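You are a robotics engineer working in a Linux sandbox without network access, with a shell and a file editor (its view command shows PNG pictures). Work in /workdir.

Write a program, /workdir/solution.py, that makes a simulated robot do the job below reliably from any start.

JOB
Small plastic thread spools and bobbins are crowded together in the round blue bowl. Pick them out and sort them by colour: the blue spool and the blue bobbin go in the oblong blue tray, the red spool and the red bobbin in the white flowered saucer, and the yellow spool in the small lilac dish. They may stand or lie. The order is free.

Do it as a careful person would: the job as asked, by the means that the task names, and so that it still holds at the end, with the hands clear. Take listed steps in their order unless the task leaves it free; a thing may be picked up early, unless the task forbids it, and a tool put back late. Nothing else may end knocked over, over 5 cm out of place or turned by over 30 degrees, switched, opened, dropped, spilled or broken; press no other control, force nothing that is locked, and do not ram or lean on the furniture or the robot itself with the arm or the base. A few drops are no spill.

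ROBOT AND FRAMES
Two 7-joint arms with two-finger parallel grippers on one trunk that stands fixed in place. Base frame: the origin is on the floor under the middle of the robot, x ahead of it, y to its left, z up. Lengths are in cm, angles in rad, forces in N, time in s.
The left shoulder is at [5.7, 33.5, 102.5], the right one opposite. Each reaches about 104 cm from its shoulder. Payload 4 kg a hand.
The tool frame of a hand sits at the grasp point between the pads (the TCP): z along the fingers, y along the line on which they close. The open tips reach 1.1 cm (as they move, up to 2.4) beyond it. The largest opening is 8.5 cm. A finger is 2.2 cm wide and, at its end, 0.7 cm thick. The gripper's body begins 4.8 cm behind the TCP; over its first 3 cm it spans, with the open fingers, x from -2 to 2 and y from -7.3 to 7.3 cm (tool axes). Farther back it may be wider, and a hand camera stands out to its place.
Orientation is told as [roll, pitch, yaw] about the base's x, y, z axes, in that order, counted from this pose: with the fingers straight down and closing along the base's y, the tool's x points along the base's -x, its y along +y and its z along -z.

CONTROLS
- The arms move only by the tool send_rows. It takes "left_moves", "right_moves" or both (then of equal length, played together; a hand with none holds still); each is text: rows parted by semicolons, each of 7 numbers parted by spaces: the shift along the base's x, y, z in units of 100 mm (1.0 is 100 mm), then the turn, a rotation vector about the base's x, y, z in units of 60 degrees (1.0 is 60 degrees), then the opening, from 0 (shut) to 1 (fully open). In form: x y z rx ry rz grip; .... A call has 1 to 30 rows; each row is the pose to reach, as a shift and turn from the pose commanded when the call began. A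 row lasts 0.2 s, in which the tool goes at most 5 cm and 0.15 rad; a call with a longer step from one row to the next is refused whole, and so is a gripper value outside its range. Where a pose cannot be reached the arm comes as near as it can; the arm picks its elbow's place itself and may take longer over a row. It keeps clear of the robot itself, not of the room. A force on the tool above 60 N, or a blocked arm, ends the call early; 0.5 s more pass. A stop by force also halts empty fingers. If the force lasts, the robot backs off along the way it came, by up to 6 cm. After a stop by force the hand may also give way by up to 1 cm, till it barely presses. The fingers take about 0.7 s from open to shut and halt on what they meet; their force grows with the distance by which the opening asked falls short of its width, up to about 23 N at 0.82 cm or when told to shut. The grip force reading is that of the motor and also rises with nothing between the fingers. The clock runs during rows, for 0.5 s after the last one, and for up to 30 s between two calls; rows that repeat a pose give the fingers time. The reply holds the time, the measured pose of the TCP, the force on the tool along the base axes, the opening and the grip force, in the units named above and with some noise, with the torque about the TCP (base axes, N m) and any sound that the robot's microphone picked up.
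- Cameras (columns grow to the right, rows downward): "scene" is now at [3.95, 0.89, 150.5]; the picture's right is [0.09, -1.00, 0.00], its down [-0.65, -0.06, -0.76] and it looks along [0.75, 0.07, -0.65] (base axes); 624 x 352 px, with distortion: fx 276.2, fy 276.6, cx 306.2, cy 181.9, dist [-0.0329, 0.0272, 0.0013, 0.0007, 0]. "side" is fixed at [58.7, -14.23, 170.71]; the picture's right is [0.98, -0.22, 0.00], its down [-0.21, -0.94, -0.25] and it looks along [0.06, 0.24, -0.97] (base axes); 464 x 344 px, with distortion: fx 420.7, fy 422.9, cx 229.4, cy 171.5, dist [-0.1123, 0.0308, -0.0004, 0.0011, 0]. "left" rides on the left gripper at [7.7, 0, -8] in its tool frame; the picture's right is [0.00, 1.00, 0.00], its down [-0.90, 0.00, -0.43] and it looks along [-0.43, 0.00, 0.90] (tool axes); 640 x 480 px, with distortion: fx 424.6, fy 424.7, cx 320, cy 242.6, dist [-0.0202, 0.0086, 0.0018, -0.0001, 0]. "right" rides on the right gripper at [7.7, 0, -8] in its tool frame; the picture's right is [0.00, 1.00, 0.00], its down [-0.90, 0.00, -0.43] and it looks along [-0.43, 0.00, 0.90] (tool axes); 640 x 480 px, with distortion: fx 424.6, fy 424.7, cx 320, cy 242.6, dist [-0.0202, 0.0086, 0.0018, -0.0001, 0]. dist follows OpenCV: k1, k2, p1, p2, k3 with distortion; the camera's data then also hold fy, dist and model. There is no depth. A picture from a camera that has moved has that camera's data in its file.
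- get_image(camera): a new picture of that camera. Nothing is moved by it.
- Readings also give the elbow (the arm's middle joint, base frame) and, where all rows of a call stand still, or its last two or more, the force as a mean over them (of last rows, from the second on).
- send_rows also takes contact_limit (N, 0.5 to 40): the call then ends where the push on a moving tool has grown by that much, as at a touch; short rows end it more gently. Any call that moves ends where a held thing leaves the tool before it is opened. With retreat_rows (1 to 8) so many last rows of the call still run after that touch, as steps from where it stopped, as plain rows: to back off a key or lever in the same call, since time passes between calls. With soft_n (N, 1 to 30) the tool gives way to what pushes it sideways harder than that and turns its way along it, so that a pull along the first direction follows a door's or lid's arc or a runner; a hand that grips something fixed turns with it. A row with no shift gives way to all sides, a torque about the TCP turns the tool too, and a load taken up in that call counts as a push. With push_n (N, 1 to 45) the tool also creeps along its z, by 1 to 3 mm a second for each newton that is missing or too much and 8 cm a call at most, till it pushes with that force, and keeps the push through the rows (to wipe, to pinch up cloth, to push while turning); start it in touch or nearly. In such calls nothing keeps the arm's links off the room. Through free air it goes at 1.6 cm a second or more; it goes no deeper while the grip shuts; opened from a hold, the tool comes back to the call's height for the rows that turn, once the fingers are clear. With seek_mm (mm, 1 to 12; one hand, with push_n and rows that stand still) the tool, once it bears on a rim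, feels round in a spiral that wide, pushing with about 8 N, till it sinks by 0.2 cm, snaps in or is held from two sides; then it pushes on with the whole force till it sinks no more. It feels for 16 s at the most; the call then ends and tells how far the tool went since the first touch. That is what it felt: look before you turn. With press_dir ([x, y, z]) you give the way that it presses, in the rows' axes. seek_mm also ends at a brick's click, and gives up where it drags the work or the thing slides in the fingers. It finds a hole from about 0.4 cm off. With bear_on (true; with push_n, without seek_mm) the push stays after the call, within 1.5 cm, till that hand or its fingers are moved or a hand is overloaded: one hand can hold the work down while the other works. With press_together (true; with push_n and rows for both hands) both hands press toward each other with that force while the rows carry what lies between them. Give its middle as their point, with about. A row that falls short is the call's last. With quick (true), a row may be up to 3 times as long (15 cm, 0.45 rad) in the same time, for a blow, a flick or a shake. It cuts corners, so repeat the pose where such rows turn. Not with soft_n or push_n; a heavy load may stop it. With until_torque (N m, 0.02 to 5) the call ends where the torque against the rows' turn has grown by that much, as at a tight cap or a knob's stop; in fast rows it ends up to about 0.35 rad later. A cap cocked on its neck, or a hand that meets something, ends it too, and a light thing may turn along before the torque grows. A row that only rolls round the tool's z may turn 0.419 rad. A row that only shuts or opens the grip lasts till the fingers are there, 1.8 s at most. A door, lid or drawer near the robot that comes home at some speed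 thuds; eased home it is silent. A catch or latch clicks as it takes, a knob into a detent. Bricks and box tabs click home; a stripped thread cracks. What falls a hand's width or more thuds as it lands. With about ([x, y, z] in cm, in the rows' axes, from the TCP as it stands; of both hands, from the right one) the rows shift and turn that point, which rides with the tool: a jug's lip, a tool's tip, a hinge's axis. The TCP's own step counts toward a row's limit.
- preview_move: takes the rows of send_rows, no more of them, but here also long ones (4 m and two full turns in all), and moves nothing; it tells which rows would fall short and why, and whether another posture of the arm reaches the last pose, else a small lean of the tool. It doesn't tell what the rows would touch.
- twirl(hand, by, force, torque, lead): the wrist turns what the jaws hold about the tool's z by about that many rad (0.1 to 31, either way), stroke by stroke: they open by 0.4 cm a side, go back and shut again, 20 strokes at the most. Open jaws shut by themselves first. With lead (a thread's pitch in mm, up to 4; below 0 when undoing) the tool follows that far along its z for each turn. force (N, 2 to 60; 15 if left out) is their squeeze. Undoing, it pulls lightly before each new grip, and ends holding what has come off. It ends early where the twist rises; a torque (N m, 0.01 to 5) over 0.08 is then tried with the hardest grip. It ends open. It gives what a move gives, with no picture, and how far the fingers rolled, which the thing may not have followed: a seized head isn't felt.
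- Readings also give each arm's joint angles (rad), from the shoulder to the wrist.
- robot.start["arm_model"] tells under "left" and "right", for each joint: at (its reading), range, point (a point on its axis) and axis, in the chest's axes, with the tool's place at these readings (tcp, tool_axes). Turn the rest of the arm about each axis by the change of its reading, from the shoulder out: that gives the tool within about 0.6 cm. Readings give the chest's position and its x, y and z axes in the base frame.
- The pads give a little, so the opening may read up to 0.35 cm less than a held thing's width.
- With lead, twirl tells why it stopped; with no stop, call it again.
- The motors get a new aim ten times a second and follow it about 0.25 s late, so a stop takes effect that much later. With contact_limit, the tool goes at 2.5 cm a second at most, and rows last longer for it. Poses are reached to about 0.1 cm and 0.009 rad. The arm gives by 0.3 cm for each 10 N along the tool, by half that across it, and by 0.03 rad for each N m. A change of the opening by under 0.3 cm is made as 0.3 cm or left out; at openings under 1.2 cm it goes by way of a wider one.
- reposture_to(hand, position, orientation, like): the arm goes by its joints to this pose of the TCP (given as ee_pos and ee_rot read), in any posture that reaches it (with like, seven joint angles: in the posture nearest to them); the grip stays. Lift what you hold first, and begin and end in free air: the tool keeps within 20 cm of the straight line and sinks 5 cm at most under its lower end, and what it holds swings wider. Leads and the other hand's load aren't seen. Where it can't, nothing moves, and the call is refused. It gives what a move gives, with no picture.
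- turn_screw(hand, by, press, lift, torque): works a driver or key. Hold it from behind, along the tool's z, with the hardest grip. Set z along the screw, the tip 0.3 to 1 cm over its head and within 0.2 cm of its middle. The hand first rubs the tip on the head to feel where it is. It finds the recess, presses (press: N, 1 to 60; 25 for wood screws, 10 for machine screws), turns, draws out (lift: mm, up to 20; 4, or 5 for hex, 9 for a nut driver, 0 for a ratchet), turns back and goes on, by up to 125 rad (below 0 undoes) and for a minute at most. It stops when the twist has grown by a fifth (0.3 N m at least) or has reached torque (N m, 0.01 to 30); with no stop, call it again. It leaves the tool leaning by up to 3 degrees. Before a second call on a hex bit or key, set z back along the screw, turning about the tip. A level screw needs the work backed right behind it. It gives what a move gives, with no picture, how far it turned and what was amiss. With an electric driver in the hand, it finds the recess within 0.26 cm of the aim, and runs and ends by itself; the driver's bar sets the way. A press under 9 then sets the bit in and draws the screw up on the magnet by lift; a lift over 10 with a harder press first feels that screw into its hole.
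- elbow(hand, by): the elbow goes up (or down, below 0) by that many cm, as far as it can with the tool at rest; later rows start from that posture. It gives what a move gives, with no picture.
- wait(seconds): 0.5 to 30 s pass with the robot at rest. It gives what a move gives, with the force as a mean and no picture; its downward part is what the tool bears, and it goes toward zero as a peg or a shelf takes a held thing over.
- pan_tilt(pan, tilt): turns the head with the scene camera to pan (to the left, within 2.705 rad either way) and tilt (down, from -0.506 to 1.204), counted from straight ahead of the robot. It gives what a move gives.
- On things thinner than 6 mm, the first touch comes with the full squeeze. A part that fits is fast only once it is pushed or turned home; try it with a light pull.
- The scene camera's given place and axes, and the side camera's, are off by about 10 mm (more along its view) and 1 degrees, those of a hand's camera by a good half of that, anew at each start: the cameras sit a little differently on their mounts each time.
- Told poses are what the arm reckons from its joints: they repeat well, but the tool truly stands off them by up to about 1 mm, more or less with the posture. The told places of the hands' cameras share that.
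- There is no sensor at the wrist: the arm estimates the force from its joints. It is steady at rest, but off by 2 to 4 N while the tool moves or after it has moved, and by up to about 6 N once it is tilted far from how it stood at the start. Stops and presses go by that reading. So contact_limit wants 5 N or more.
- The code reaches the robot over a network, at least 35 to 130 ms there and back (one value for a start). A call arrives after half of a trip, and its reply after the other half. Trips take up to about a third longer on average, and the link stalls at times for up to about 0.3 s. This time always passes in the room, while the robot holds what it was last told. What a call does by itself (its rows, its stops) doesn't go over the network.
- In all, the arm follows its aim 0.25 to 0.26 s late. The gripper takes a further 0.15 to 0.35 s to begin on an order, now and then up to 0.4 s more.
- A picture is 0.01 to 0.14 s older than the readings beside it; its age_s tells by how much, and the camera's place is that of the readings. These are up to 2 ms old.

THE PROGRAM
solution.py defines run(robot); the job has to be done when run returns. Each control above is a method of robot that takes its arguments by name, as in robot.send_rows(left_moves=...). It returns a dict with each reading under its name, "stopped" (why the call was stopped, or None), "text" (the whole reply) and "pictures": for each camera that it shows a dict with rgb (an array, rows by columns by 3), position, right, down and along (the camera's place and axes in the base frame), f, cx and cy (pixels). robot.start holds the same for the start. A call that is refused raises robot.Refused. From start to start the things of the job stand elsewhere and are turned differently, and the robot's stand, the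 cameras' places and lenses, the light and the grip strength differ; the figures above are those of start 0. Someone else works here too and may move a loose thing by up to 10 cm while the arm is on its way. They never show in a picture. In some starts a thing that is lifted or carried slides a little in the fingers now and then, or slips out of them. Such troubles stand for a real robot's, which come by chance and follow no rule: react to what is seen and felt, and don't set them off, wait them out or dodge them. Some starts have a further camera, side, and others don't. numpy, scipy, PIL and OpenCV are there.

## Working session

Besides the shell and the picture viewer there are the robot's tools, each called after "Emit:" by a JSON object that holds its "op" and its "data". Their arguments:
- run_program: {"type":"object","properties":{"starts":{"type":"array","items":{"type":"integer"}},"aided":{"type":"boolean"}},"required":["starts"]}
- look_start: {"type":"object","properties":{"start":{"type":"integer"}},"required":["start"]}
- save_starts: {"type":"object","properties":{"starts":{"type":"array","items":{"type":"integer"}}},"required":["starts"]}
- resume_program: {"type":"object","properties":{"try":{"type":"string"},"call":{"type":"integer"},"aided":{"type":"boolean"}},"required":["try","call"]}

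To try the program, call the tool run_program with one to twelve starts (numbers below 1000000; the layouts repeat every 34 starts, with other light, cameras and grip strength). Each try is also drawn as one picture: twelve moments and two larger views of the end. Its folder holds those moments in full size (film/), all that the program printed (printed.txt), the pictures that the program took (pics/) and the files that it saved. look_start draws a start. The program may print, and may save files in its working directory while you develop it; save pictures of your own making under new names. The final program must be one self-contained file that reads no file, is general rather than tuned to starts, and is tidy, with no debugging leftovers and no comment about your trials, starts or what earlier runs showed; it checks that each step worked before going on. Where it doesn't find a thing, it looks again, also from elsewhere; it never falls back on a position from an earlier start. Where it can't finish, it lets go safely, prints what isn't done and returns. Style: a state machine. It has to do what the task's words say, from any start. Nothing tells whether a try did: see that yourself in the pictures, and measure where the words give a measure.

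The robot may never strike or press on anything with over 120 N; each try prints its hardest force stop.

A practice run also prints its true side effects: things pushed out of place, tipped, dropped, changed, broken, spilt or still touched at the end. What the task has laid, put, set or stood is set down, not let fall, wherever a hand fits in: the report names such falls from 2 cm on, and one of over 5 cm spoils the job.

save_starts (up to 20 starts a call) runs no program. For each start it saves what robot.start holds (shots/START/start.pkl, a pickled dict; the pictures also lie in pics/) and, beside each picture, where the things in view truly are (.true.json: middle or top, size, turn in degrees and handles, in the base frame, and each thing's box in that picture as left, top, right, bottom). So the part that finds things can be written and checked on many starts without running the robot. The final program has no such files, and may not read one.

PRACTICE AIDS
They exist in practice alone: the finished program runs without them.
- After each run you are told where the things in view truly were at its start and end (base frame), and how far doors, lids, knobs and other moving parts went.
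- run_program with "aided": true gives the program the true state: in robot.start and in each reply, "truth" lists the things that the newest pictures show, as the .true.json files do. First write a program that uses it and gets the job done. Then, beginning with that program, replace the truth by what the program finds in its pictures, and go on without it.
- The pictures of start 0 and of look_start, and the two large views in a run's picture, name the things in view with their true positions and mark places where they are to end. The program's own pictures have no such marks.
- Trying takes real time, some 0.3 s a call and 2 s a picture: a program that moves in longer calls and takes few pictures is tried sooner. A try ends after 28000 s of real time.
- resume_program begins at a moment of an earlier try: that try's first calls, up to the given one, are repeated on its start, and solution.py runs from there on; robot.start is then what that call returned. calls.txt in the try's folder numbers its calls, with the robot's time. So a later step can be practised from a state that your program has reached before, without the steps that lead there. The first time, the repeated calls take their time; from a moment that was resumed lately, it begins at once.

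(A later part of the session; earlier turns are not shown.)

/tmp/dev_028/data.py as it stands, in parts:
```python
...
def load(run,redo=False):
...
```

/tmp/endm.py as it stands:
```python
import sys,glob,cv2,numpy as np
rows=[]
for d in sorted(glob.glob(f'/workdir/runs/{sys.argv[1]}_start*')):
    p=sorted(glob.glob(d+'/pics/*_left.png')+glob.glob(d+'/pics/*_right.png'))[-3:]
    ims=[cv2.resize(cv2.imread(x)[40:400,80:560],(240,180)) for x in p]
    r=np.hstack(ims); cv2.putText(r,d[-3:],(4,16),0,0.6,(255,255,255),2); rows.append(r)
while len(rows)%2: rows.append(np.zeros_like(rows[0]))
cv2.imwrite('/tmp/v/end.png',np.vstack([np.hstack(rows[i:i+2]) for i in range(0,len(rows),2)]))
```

View /tmp/v/m.png

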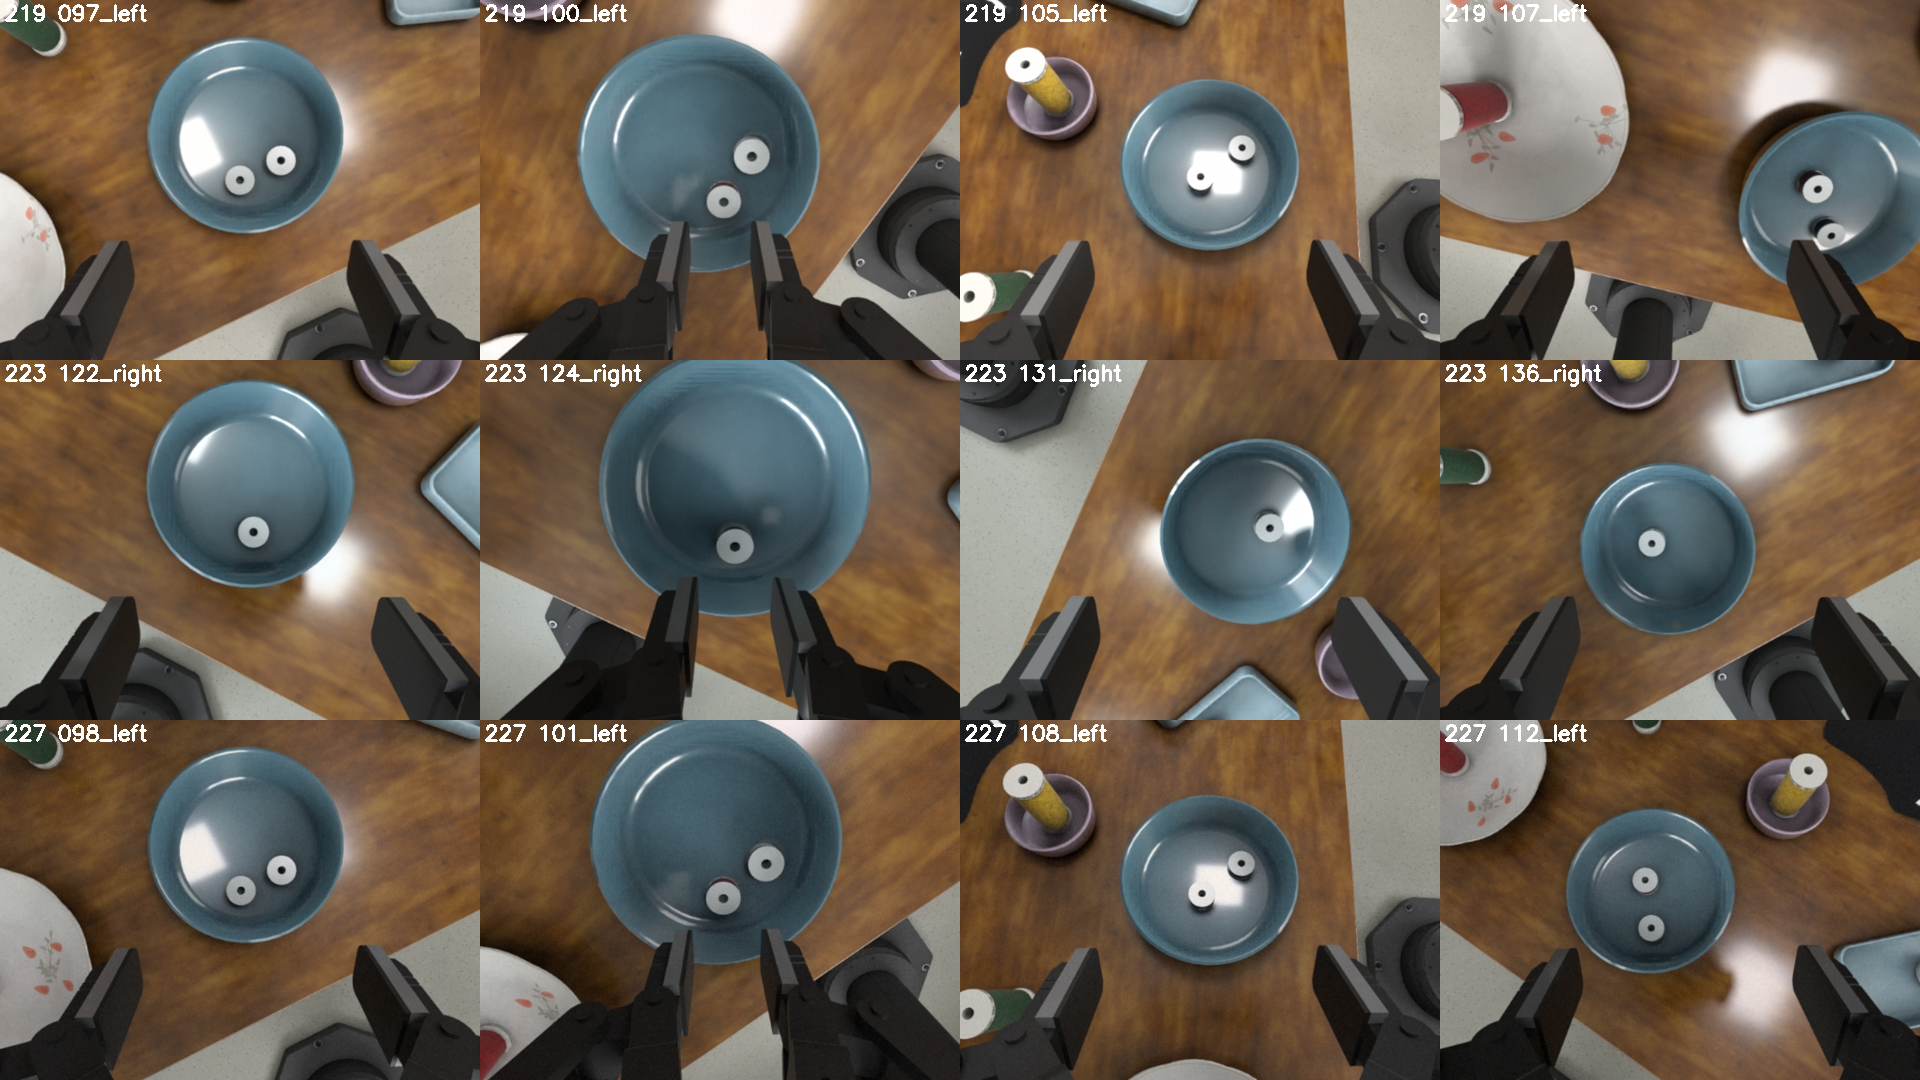

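```bash
cd /workdir && python3 - <<'E'
import json,numpy as np
def pt(d,x,u,v,z=76.6):
    j=json.load(open(f'runs/{d}/pics/{x}.json'))
    u*=640/480; v*=480/360
    r=np.array(j['along'])+np.array(j['right'])*(u-j['cx'])/j['f']+np.array(j['down'])*(v-j['cy'])/j['f']
    p=np.array(j['position']); return p+r*(z-p[2])/r[2]
for d,a,b in [('033_start219',('097_left',240,181),('105_left',240,177)),
              ('033_start223',('122_right',253,172),('131_right',309,168)),
              ('033_start227',('098_left',241,171),('108_left',241,174)),
              ('032_start212',('118_right',237,177),('128_right',202,163))]:
    p,q=pt(d,*a),pt(d,*b); print(d,p.round(1),q.round(1),np.linalg.norm(p-q).round(1))
E
```

```text
033_start219 [71.6  1.3 76.6] [74.7  0.7 76.6] 3.1
033_start223 [67.1 -2.  76.6] [70.3  1.4 76.6] 4.7
033_start227 [71.7  0.9 76.6] [74.3  0.2 76.6] 2.6
032_start212 [66.7 -6.8 76.6] [69.5 -7.1 76.6] 2.8
```

Emit:
{"op": "run_program", "data": {"starts": [228,229,230,231,232,233,234,235,236,237]}}

```text
start 228: the program ran to its end; ended at 246 s after 116 calls; force stops 0; side effects: none; picture: runs/034_start228/film.png
truly, at the start (base frame, cm): thread spool middle [69.4, -2.9, 78.1], turned -90.0 degrees; bobbin tray top [78.4, -19.8, 75.2], turned -74.0 degrees; thread spool middle [69.4, 2.5, 78.1], turned -90.0 degrees; pin saucer top [69.5, 22.1, 75.6], turned 150.0 degrees; thread spool middle [71.7, -0.2, 78.1], turned -90.0 degrees; lilac dish top [81.3, -8.1, 75.4], turned 111.0 degrees; wound bobbin middle [66.5, -1.8, 76.0], turned -90.0 degrees; wound bobbin middle [66.5, 1.4, 76.0], turned -90.0 degrees; flowered saucer middle [69.5, 22.1, 76.4], turned 150.0 degrees; button bowl middle [69.0, -0.2, 76.7],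 turned -90.0 degrees; thread spool middle [82.5, 9.8, 77.7], turned -90.0 degrees; bobbin tray middle [78.4, -19.8, 75.8], turned -74.0 degrees
truly, at the end (base frame, cm): thread spool middle [80.4, -19.0, 78.1], turned -139.0 degrees; bobbin tray top [78.4, -19.8, 75.2], turned -74.0 degrees; thread spool middle [69.6, 24.1, 78.4], turned -30.0 degrees; pin saucer top [69.5, 22.1, 75.6], turned 150.0 degrees; thread spool middle [81.4, -7.9, 78.1], turned -72.0 degrees; lilac dish top [81.3, -8.1, 75.4], turned 111.0 degrees; wound bobbin middle [77.1, -20.0, 76.0], turned -108.0 degrees; wound bobbin middle [69.2, 20.0, 76.2], turned -127.0 degrees; flowered saucer middle [69.5, 22.1, 76.4], turned 150.0 degrees
All five are sorted.

start 229: the program ran to its end; ended at 258 s after 118 calls; force stops 0; side effects: none; picture: runs/034_start229/film.png
truly, at the start (base frame, cm): thread spool middle [64.4, -2.9, 78.1], turned -90.0 degrees; bobbin tray top [65.8, -26.0, 75.2], turned 21.0 degrees; thread spool middle [64.4, 2.5, 78.1], turned -90.0 degrees; pin saucer top [65.0, 19.9, 75.6], turned -16.0 degrees; thread spool middle [66.7, -0.2, 78.1], turned -90.0 degrees; lilac dish top [77.0, -5.2, 75.4], turned -90.0 degrees; wound bobbin middle [61.5, -1.8, 76.0], turned -90.0 degrees; wound bobbin middle [61.5, 1.4, 76.0], turned -90.0 degrees; flowered saucer middle [65.0, 19.9, 76.4], turned -16.0 degrees; button bowl middle [64.0, -0.2, 76.7], turned -90.0 degrees; bobbin tray middle [65.8, -26.0, 75.8], turned 21.0 degrees; thread spool middle [77.5, 9.8, 77.7], turned -90.0 degrees
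truly, at the end (base frame, cm): thread spool middle [66.6, -27.9, 78.1], turned -154.0 degrees; bobbin tray top [65.8, -26.0, 75.2], turned 21.0 degrees; thread spool middle [65.0, 21.9, 78.4], turned -33.0 degrees; pin saucer top [65.0, 19.9, 75.6], turned -16.0 degrees; thread spool middle [77.1, -5.1, 78.1], turned -68.0 degrees; lilac dish top [77.0, -5.2, 75.4], turned -90.0 degrees; wound bobbin middle [65.0, -23.8, 76.0], turned 176.0 degrees; wound bobbin middle [65.0, 18.0, 76.2], turned -129.0 degrees; bobbin tray middle [65.8, -26.0, 75.8], turned 21.0 degrees; flowered saucer middle [65.0, 19.9, 76.4], turned -16.0 degrees
All five are sorted.

start 230: the program ran to its end; ended at 258 s after 117 calls; force stops 0; side effects: none; picture: runs/034_start230/film.png
truly, at the start (base frame, cm): thread spool middle [64.4, -2.9, 78.1], turned -90.0 degrees; bobbin tray top [66.4, -20.0, 75.2], turned 44.0 degrees; thread spool middle [64.4, 2.5, 78.1], turned -90.0 degrees; pin saucer top [65.4, 23.7, 75.6], turned 72.0 degrees; thread spool middle [66.7, -0.2, 78.1], turned -90.0 degrees; lilac dish top [76.6, -4.7, 75.4], turned 100.0 degrees; wound bobbin middle [61.5, -1.8, 76.0], turned -90.0 degrees; wound bobbin middle [61.5, 1.4, 76.0], turned -90.0 degrees; flowered saucer middle [65.4, 23.7, 76.4], turned 72.0 degrees; button bowl middle [64.0, -0.2, 76.7], turned -90.0 degrees; thread spool middle [77.5, 9.8, 77.7], turned -90.0 degrees; bobbin tray middle [66.4, -20.0, 75.8], turned 44.0 degrees; lint roller middle [85.0, 37.0, 77.6], turned -87.0 degrees; lilac dish middle [76.6, -4.7, 76.1], turned 100.0 degrees
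truly, at the end (base frame, cm): thread spool middle [68.1, -21.7, 78.1], turned -148.0 degrees; bobbin tray top [66.4, -20.0, 75.2], turned 44.0 degrees; thread spool middle [65.4, 25.5, 78.4], turned -29.0 degrees; pin saucer top [65.4, 23.7, 75.6], turned 72.0 degrees; thread spool middle [76.7, -4.8, 78.1], turned -68.0 degrees; lilac dish top [76.6, -4.7, 75.4], turned 100.0 degrees; wound bobbin middle [65.0, -18.6, 76.0], turned -165.0 degrees; wound bobbin middle [65.5, 21.8, 76.2], turned -126.0 degrees; flowered saucer middle [65.4, 23.7, 76.4], turned 72.0 degrees; bobbin tray middle [66.4, -20.0, 75.8], turned 44.0 degrees
All five are sorted.

start 231: the program ran to its end; ended at 246 s after 116 calls; force stops 0; side effects: none; picture: runs/034_start231/film.png
truly, at the start (base frame, cm): thread spool middle [69.4, -7.9, 78.1], turned -90.0 degrees; bobbin tray top [73.3, -27.0, 75.2], turned -70.0 degrees; thread spool middle [69.4, -2.5, 78.1], turned -90.0 degrees; pin saucer top [69.0, 18.7, 75.6], turned 71.0 degrees; thread spool middle [71.7, -5.2, 78.1], turned -90.0 degrees; lilac dish top [81.4, -14.7, 75.4], turned -175.0 degrees; wound bobbin middle [66.5, -6.8, 76.0], turned -90.0 degrees; wound bobbin middle [66.5, -3.6, 76.0], turned -90.0 degrees; flowered saucer middle [69.0, 18.7, 76.4], turned 71.0 degrees; bobbin tray middle [73.3, -27.0, 75.8], turned -70.0 degrees; button bowl middle [69.0, -5.2, 76.7], turned -90.0 degrees; thread spool middle [82.5, 4.8, 77.7], turned -90.0 degrees; lilac dish middle [81.4, -14.7, 76.1], turned -175.0 degrees
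truly, at the end (base frame, cm): thread spool middle [71.2, -27.9, 78.1], turned -154.0 degrees; bobbin tray top [73.3, -27.0, 75.2], turned -70.0 degrees; thread spool middle [68.9, 20.5, 78.4], turned -33.0 degrees; pin saucer top [69.0, 18.7, 75.6], turned 71.0 degrees; thread spool middle [81.4, -14.9, 78.1], turned -76.0 degrees; lilac dish top [81.4, -14.7, 75.4], turned -175.0 degrees; wound bobbin middle [75.4, -26.3, 76.0], turned -99.0 degrees; wound bobbin middle [69.0, 16.7, 76.2], turned -119.0 degrees; bobbin tray middle [73.3, -27.0, 75.8], turned -70.0 degrees; flowered saucer middle [69.0, 18.7, 76.4], turned 71.0 degrees
All five are sorted.

start 232: the program ran to its end; ended at 249 s after 115 calls; force stops 0; side effects: none; picture: runs/034_start232/film.png
truly, at the start (base frame, cm): thread spool middle [74.4, -2.9, 78.1], turned -90.0 degrees; bobbin tray top [73.7, -14.6, 75.2], turned -89.0 degrees; thread spool middle [74.4, 2.5, 78.1], turned -90.0 degrees; pin saucer top [77.6, 28.0, 75.6], turned 42.0 degrees; thread spool middle [76.7, -0.2, 78.1], turned -90.0 degrees; lilac dish top [87.0, -5.2, 75.4], turned -90.0 degrees; wound bobbin middle [71.5, -1.8, 76.0], turned -90.0 degrees; wound bobbin middle [71.5, 1.4, 76.0], turned -90.0 degrees; flowered saucer middle [77.6, 28.0, 76.4], turned 42.0 degrees; button bowl middle [74.0, -0.2, 76.7], turned -90.0 degrees
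truly, at the end (base frame, cm): thread spool middle [71.6, -14.6, 78.1], turned -135.0 degrees; bobbin tray top [73.7, -14.6, 75.2], turned -89.0 degrees; thread spool middle [77.5, 29.7, 78.4], turned -31.0 degrees; pin saucer top [77.6, 27.9, 75.6], turned 43.0 degrees; thread spool middle [87.0, -5.2, 78.1], turned -71.0 degrees; lilac dish top [87.0, -5.2, 75.4], turned -90.0 degrees; wound bobbin middle [75.9, -14.5, 76.0], turned -119.0 degrees; wound bobbin middle [76.1, 26.4, 76.2], turned -26.0 degrees; flowered saucer middle [77.6, 27.9, 76.4], turned 43.0 degrees
All five are sorted.

start 233: the program ran to its end; ended at 239 s after 113 calls; force stops 0; side effects: none; picture: runs/034_start233/film.png
truly, at the start (base frame, cm): thread spool middle [74.4, 2.1, 78.1], turned -90.0 degrees; bobbin tray top [73.8, -11.0, 75.2], turned 139.0 degrees; thread spool middle [74.4, 7.5, 78.1], turned -90.0 degrees; pin saucer top [73.5, 32.6, 75.6], turned -159.0 degrees; thread spool middle [76.7, 4.8, 78.1], turned -90.0 degrees; lilac dish top [87.0, -0.2, 75.4], turned -90.0 degrees; wound bobbin middle [71.5, 3.2, 76.0], turned -90.0 degrees; wound bobbin middle [71.5, 6.4, 76.0], turned -90.0 degrees; bobbin tray middle [73.8, -11.0, 75.8], turned 139.0 degrees; button bowl middle [74.0, 4.8, 76.7], turned -90.0 degrees; flowered saucer middle [73.5, 32.6, 76.4], turned -159.0 degrees
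truly, at the end (base frame, cm): thread spool middle [72.6, -12.7, 78.1], turned -134.0 degrees; bobbin tray top [73.8, -11.0, 75.2], turned 139.0 degrees; thread spool middle [73.5, 34.7, 78.4], turned -20.0 degrees; pin saucer top [73.5, 32.6, 75.6], turned -159.0 degrees; thread spool middle [86.9, 0.0, 78.1], turned -118.0 degrees; lilac dish top [87.0, -0.2, 75.4], turned -90.0 degrees; wound bobbin middle [76.0, -8.6, 76.0], turned -69.0 degrees; wound bobbin middle [73.7, 30.9, 76.2], turned -143.0 degrees; flowered saucer middle [73.5, 32.6, 76.4], turned -159.0 degrees
All five are sorted.

start 234: the program ran to its end; ended at 253 s after 118 calls; force stops 0; side effects: none; picture: runs/034_start234/film.png
truly, at the start (base frame, cm): thread spool middle [64.4, -2.9, 78.1], turned -90.0 degrees; bobbin tray top [68.0, -19.7, 75.2], turned 75.0 degrees; thread spool middle [64.4, 2.5, 78.1], turned -90.0 degrees; pin saucer top [70.6, 23.5, 75.6], turned -172.0 degrees; thread spool middle [66.7, -0.2, 78.1], turned -90.0 degrees; lilac dish top [75.8, -2.1, 75.4], turned -162.0 degrees; wound bobbin middle [61.5, -1.8, 76.0], turned -90.0 degrees; wound bobbin middle [61.5, 1.4, 76.0], turned -90.0 degrees; flowered saucer middle [70.6, 23.5, 76.4], turned -172.0 degrees; bobbin tray middle [68.0, -19.7, 75.8], turned 75.0 degrees; button bowl middle [64.0, -0.2, 76.7], turned -90.0 degrees; thread spool middle [77.5, 9.8, 77.7], turned -90.0 degrees; lint roller middle [85.0, 37.0, 77.6], turned -87.0 degrees; lilac dish middle [75.8, -2.1, 76.1], turned -162.0 degrees
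truly, at the end (base frame, cm): thread spool middle [70.1, -20.4, 78.1], turned -147.0 degrees; bobbin tray top [68.0, -19.7, 75.2], turned 75.0 degrees; thread spool middle [70.9, 25.4, 78.4], turned -29.0 degrees; pin saucer top [70.6, 23.5, 75.6], turned -172.0 degrees; thread spool middle [75.8, -2.2, 78.1], turned -66.0 degrees; lilac dish top [75.8, -2.1, 75.4], turned -162.0 degrees; wound bobbin middle [65.7, -19.0, 76.0], turned -127.0 degrees; wound bobbin middle [70.7, 21.6, 76.2], turned -125.0 degrees; flowered saucer middle [70.6, 23.5, 76.4], turned -172.0 degrees; bobbin tray middle [68.0, -19.7, 75.8], turned 75.0 degrees
All five are sorted.

start 235: the program ran to its end; ended at 250 s after 118 calls; force stops 0; side effects: none; picture: runs/034_start235/film.png
truly, at the start (base frame, cm): thread spool middle [69.4, -2.9, 78.1], turned -90.0 degrees; bobbin tray top [68.3, -16.4, 75.2], turned -113.0 degrees; thread spool middle [69.4, 2.5, 78.1], turned -90.0 degrees; pin saucer top [70.0, 25.2, 75.6], turned -44.0 degrees; thread spool middle [71.7, -0.2, 78.1], turned -90.0 degrees; lilac dish top [81.4, -2.2, 75.4], turned 41.0 degrees; wound bobbin middle [66.5, -1.8, 76.0], turned -90.0 degrees; wound bobbin middle [66.5, 1.4, 76.0], turned -90.0 degrees; flowered saucer middle [70.0, 25.2, 76.4], turned -44.0 degrees; bobbin tray middle [68.3, -16.4, 75.8], turned -113.0 degrees; button bowl middle [69.0, -0.2, 76.7], turned -90.0 degrees; thread spool middle [82.5, 9.8, 77.7], turned -90.0 degrees
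truly, at the end (base frame, cm): thread spool middle [70.3, -17.4, 78.1], turned -144.0 degrees; bobbin tray top [68.3, -16.4, 75.2], turned -113.0 degrees; thread spool middle [70.0, 27.0, 78.4], turned -28.0 degrees; pin saucer top [70.0, 25.2, 75.6], turned -44.0 degrees; thread spool middle [81.5, -2.3, 78.1], turned -68.0 degrees; lilac dish top [81.4, -2.2, 75.4], turned 41.0 degrees; wound bobbin middle [67.2, -16.0, 76.0], turned -123.0 degrees; wound bobbin middle [70.1, 23.3, 76.2], turned -123.0 degrees; flowered saucer middle [70.0, 25.2, 76.4], turned -44.0 degrees; bobbin tray middle [68.3, -16.4, 75.8], turned -113.0 degrees
All five are sorted.

start 236: the program ran to its end; ended at 238 s after 116 calls; force stops 0; side effects: none; picture: runs/034_start236/film.png
truly, at the start (base frame, cm): thread spool middle [74.4, -7.9, 78.1], turned -90.0 degrees; bobbin tray top [79.3, -25.1, 75.2], turned 18.0 degrees; thread spool middle [74.4, -2.5, 78.1], turned -90.0 degrees; pin saucer top [77.5, 18.2, 75.6], turned -110.0 degrees; thread spool middle [76.7, -5.2, 78.1], turned -90.0 degrees; lilac dish top [87.0, -10.2, 75.4], turned -90.0 degrees; wound bobbin middle [71.5, -6.8, 76.0], turned -90.0 degrees; wound bobbin middle [71.5, -3.6, 76.0], turned -90.0 degrees; flowered saucer middle [77.5, 18.2, 76.4], turned -110.0 degrees; button bowl middle [74.0, -5.2, 76.7], turned -90.0 degrees
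truly, at the end (base frame, cm): thread spool middle [80.4, -27.4, 78.1], turned -146.0 degrees; bobbin tray top [79.3, -25.1, 75.2], turned 18.0 degrees; thread spool middle [77.5, 19.9, 78.4], turned -39.0 degrees; pin saucer top [77.5, 18.2, 75.6], turned -110.0 degrees; thread spool middle [87.1, -10.4, 78.1], turned -74.0 degrees; lilac dish top [87.0, -10.2, 75.4], turned -90.0 degrees; wound bobbin middle [79.0, -24.0, 76.0], turned -154.0 degrees; wound bobbin middle [76.2, 16.5, 76.2], turned -4.0 degrees
All five are sorted.

start 237: the program ran to its end; ended at 287 s after 128 calls; force stops 0; side effects: none; picture: runs/034_start237/film.png
truly, at the start (base frame, cm): thread spool middle [69.4, -7.9, 78.1], turned -90.0 degrees; bobbin tray top [74.0, -21.8, 75.2], turned -116.0 degrees; thread spool middle [69.4, -2.5, 78.1], turned -90.0 degrees; pin saucer top [70.3, 20.6, 75.6], turned 138.0 degrees; thread spool middle [71.7, -5.2, 78.1], turned -90.0 degrees; lilac dish top [82.0, -10.2, 75.4], turned -90.0 degrees; wound bobbin middle [66.5, -6.8, 76.0], turned -90.0 degrees; wound bobbin middle [66.5, -3.6, 76.0], turned -90.0 degrees; flowered saucer middle [70.3, 20.6, 76.4], turned 138.0 degrees; button bowl middle [69.0, -5.2, 76.7], turned -90.0 degrees; bobbin tray middle [74.0, -21.8, 75.8], turned -116.0 degrees; thread spool middle [82.5, 4.8, 77.7], turned -90.0 degrees
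truly, at the end (base frame, cm): thread spool middle [76.0, -22.8, 78.1], turned -150.0 degrees; bobbin tray top [74.0, -21.8, 75.2], turned -115.0 degrees; thread spool middle [70.2, 22.5, 78.4], turned -31.0 degrees; pin saucer top [70.3, 20.6, 75.6], turned 138.0 degrees; thread spool middle [82.0, -10.1, 78.1], turned -73.0 degrees; lilac dish top [82.0, -10.2, 75.4], turned -90.0 degrees; wound bobbin middle [72.8, -21.2, 76.0], turned -135.0 degrees; wound bobbin middle [70.2, 18.5, 76.2], turned -155.0 degrees; flowered saucer middle [70.3, 20.6, 76.4], turned 138.0 degrees; bobbin tray middle [74.0, -21.8, 75.8], turned -115.0 degrees
The red bobbin: missed, the fingers shut to 0.0 cm.
All five are sorted.
```

```bash
cd /workdir && python3 /tmp/endm.py 033 && cp /tmp/v/end.png /tmp/v/end33.png && python3 /tmp/endm.py 034 && ls runs/034_start237/pics | grep png | tr '\n' ' '; md5sum solution.py; grep -n "open(\|import\|truth\|imwrite\|imread" solution.py
```

```text
000_left.png 000_right.png 000_scene.png 000_side.png 006_left.png 008_left.png 011_left.png 013_left.png 016_left.png 020_right.png 022_right.png 025_right.png 027_right.png 030_right.png 033_right.png 036_right.png 041_right.png 043_right.png 051_right.png 057_left.png 060_left.png 064_left.png 067_left.png 074_left.png 078_right.png 080_right.png 085_right.png 087_right.png 094_right.png 098_left.png 101_left.png 108_left.png 111_right.png 115_left.png 117_left.png 122_left.png 124_left.png 131_left.png 135_right.png 137_right.png 142_right.png 144_right.png 150_right.png 153_right.png 156_left.png 576abc47c6903a4e6b2eebd25b27543c  solution.py
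7:import itertools
8:import math
9:from collections import Counter, namedtuple
10:from dataclasses import dataclass, field, replace
11:from functools import cached_property, lru_cache
13:import cv2
14:import numpy as np
15:from scipy.ndimage import distance_transform_edt
16:from scipy.optimize import least_squares
17:from scipy.spatial.transform import Rotation
```

View /workdir/runs/034_start237/film.png

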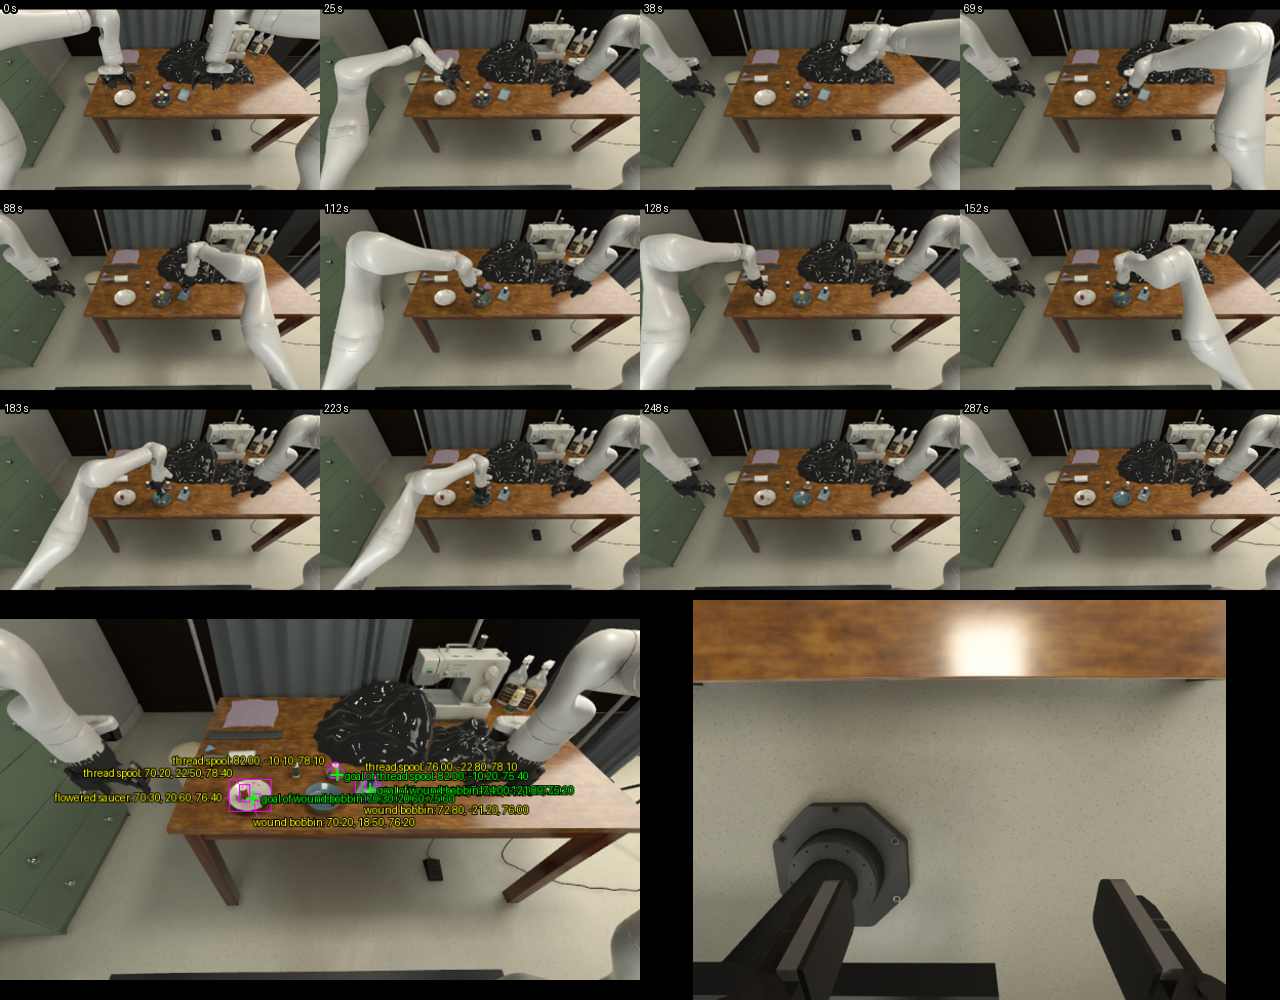

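```bash
cd /workdir && python3 - <<'E'
import cv2,numpy as np
ims=[]
for x in ['098_left','101_left','108_left','115_left']:
    im=cv2.imread(f'runs/034_start237/pics/{x}.png'); im=cv2.resize(im,(360,270)); cv2.putText(im,'237 '+x,(4,20),0,0.7,(255,255,255),2); ims.append(im)
cv2.imwrite('/tmp/v/m.png',np.vstack([np.hstack(ims),cv2.imread('/tmp/v/end.png')]))
E
```

```text
(no output)
```

View /tmp/v/m.png

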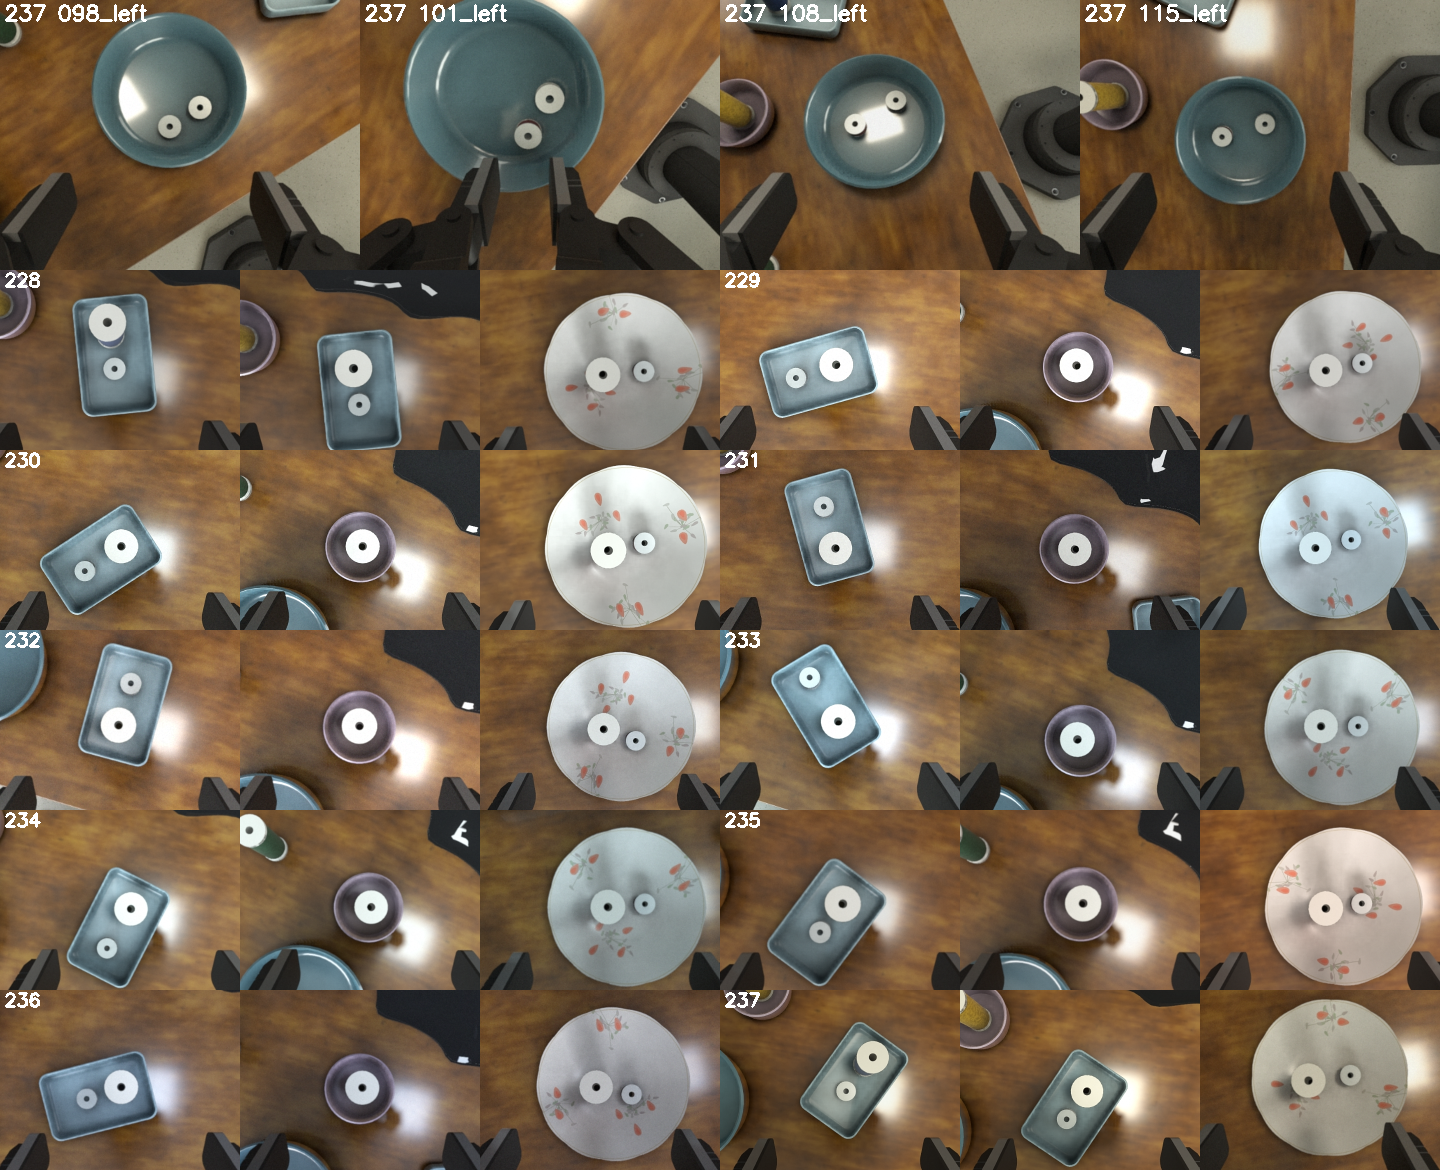

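View /tmp/v/end33.png

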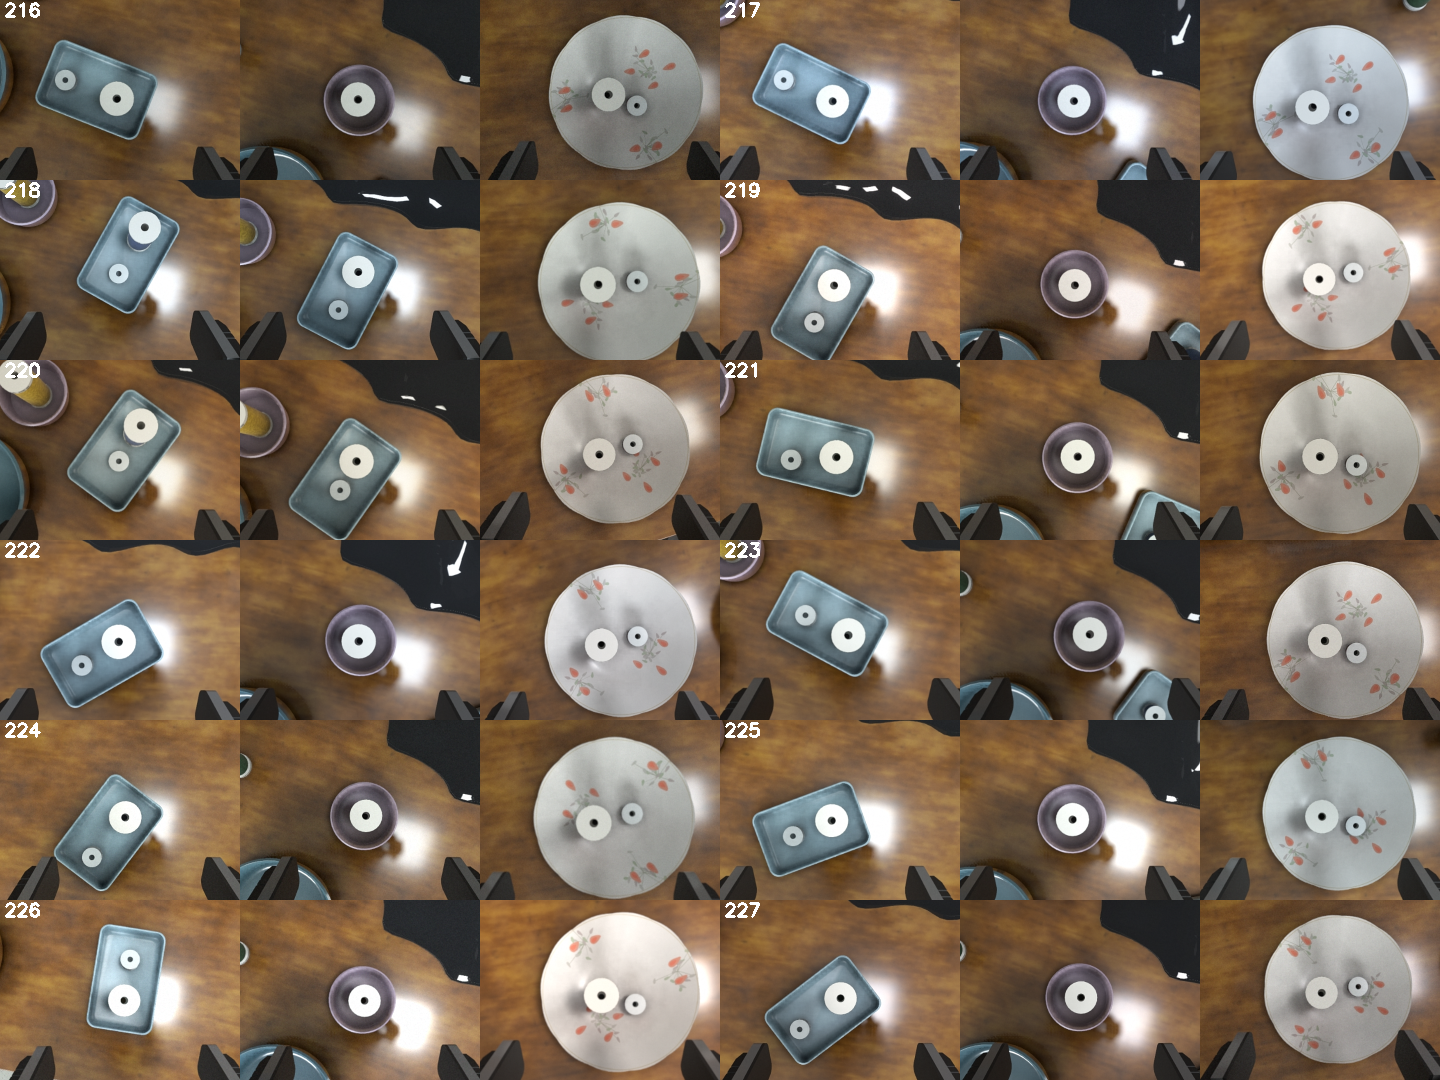

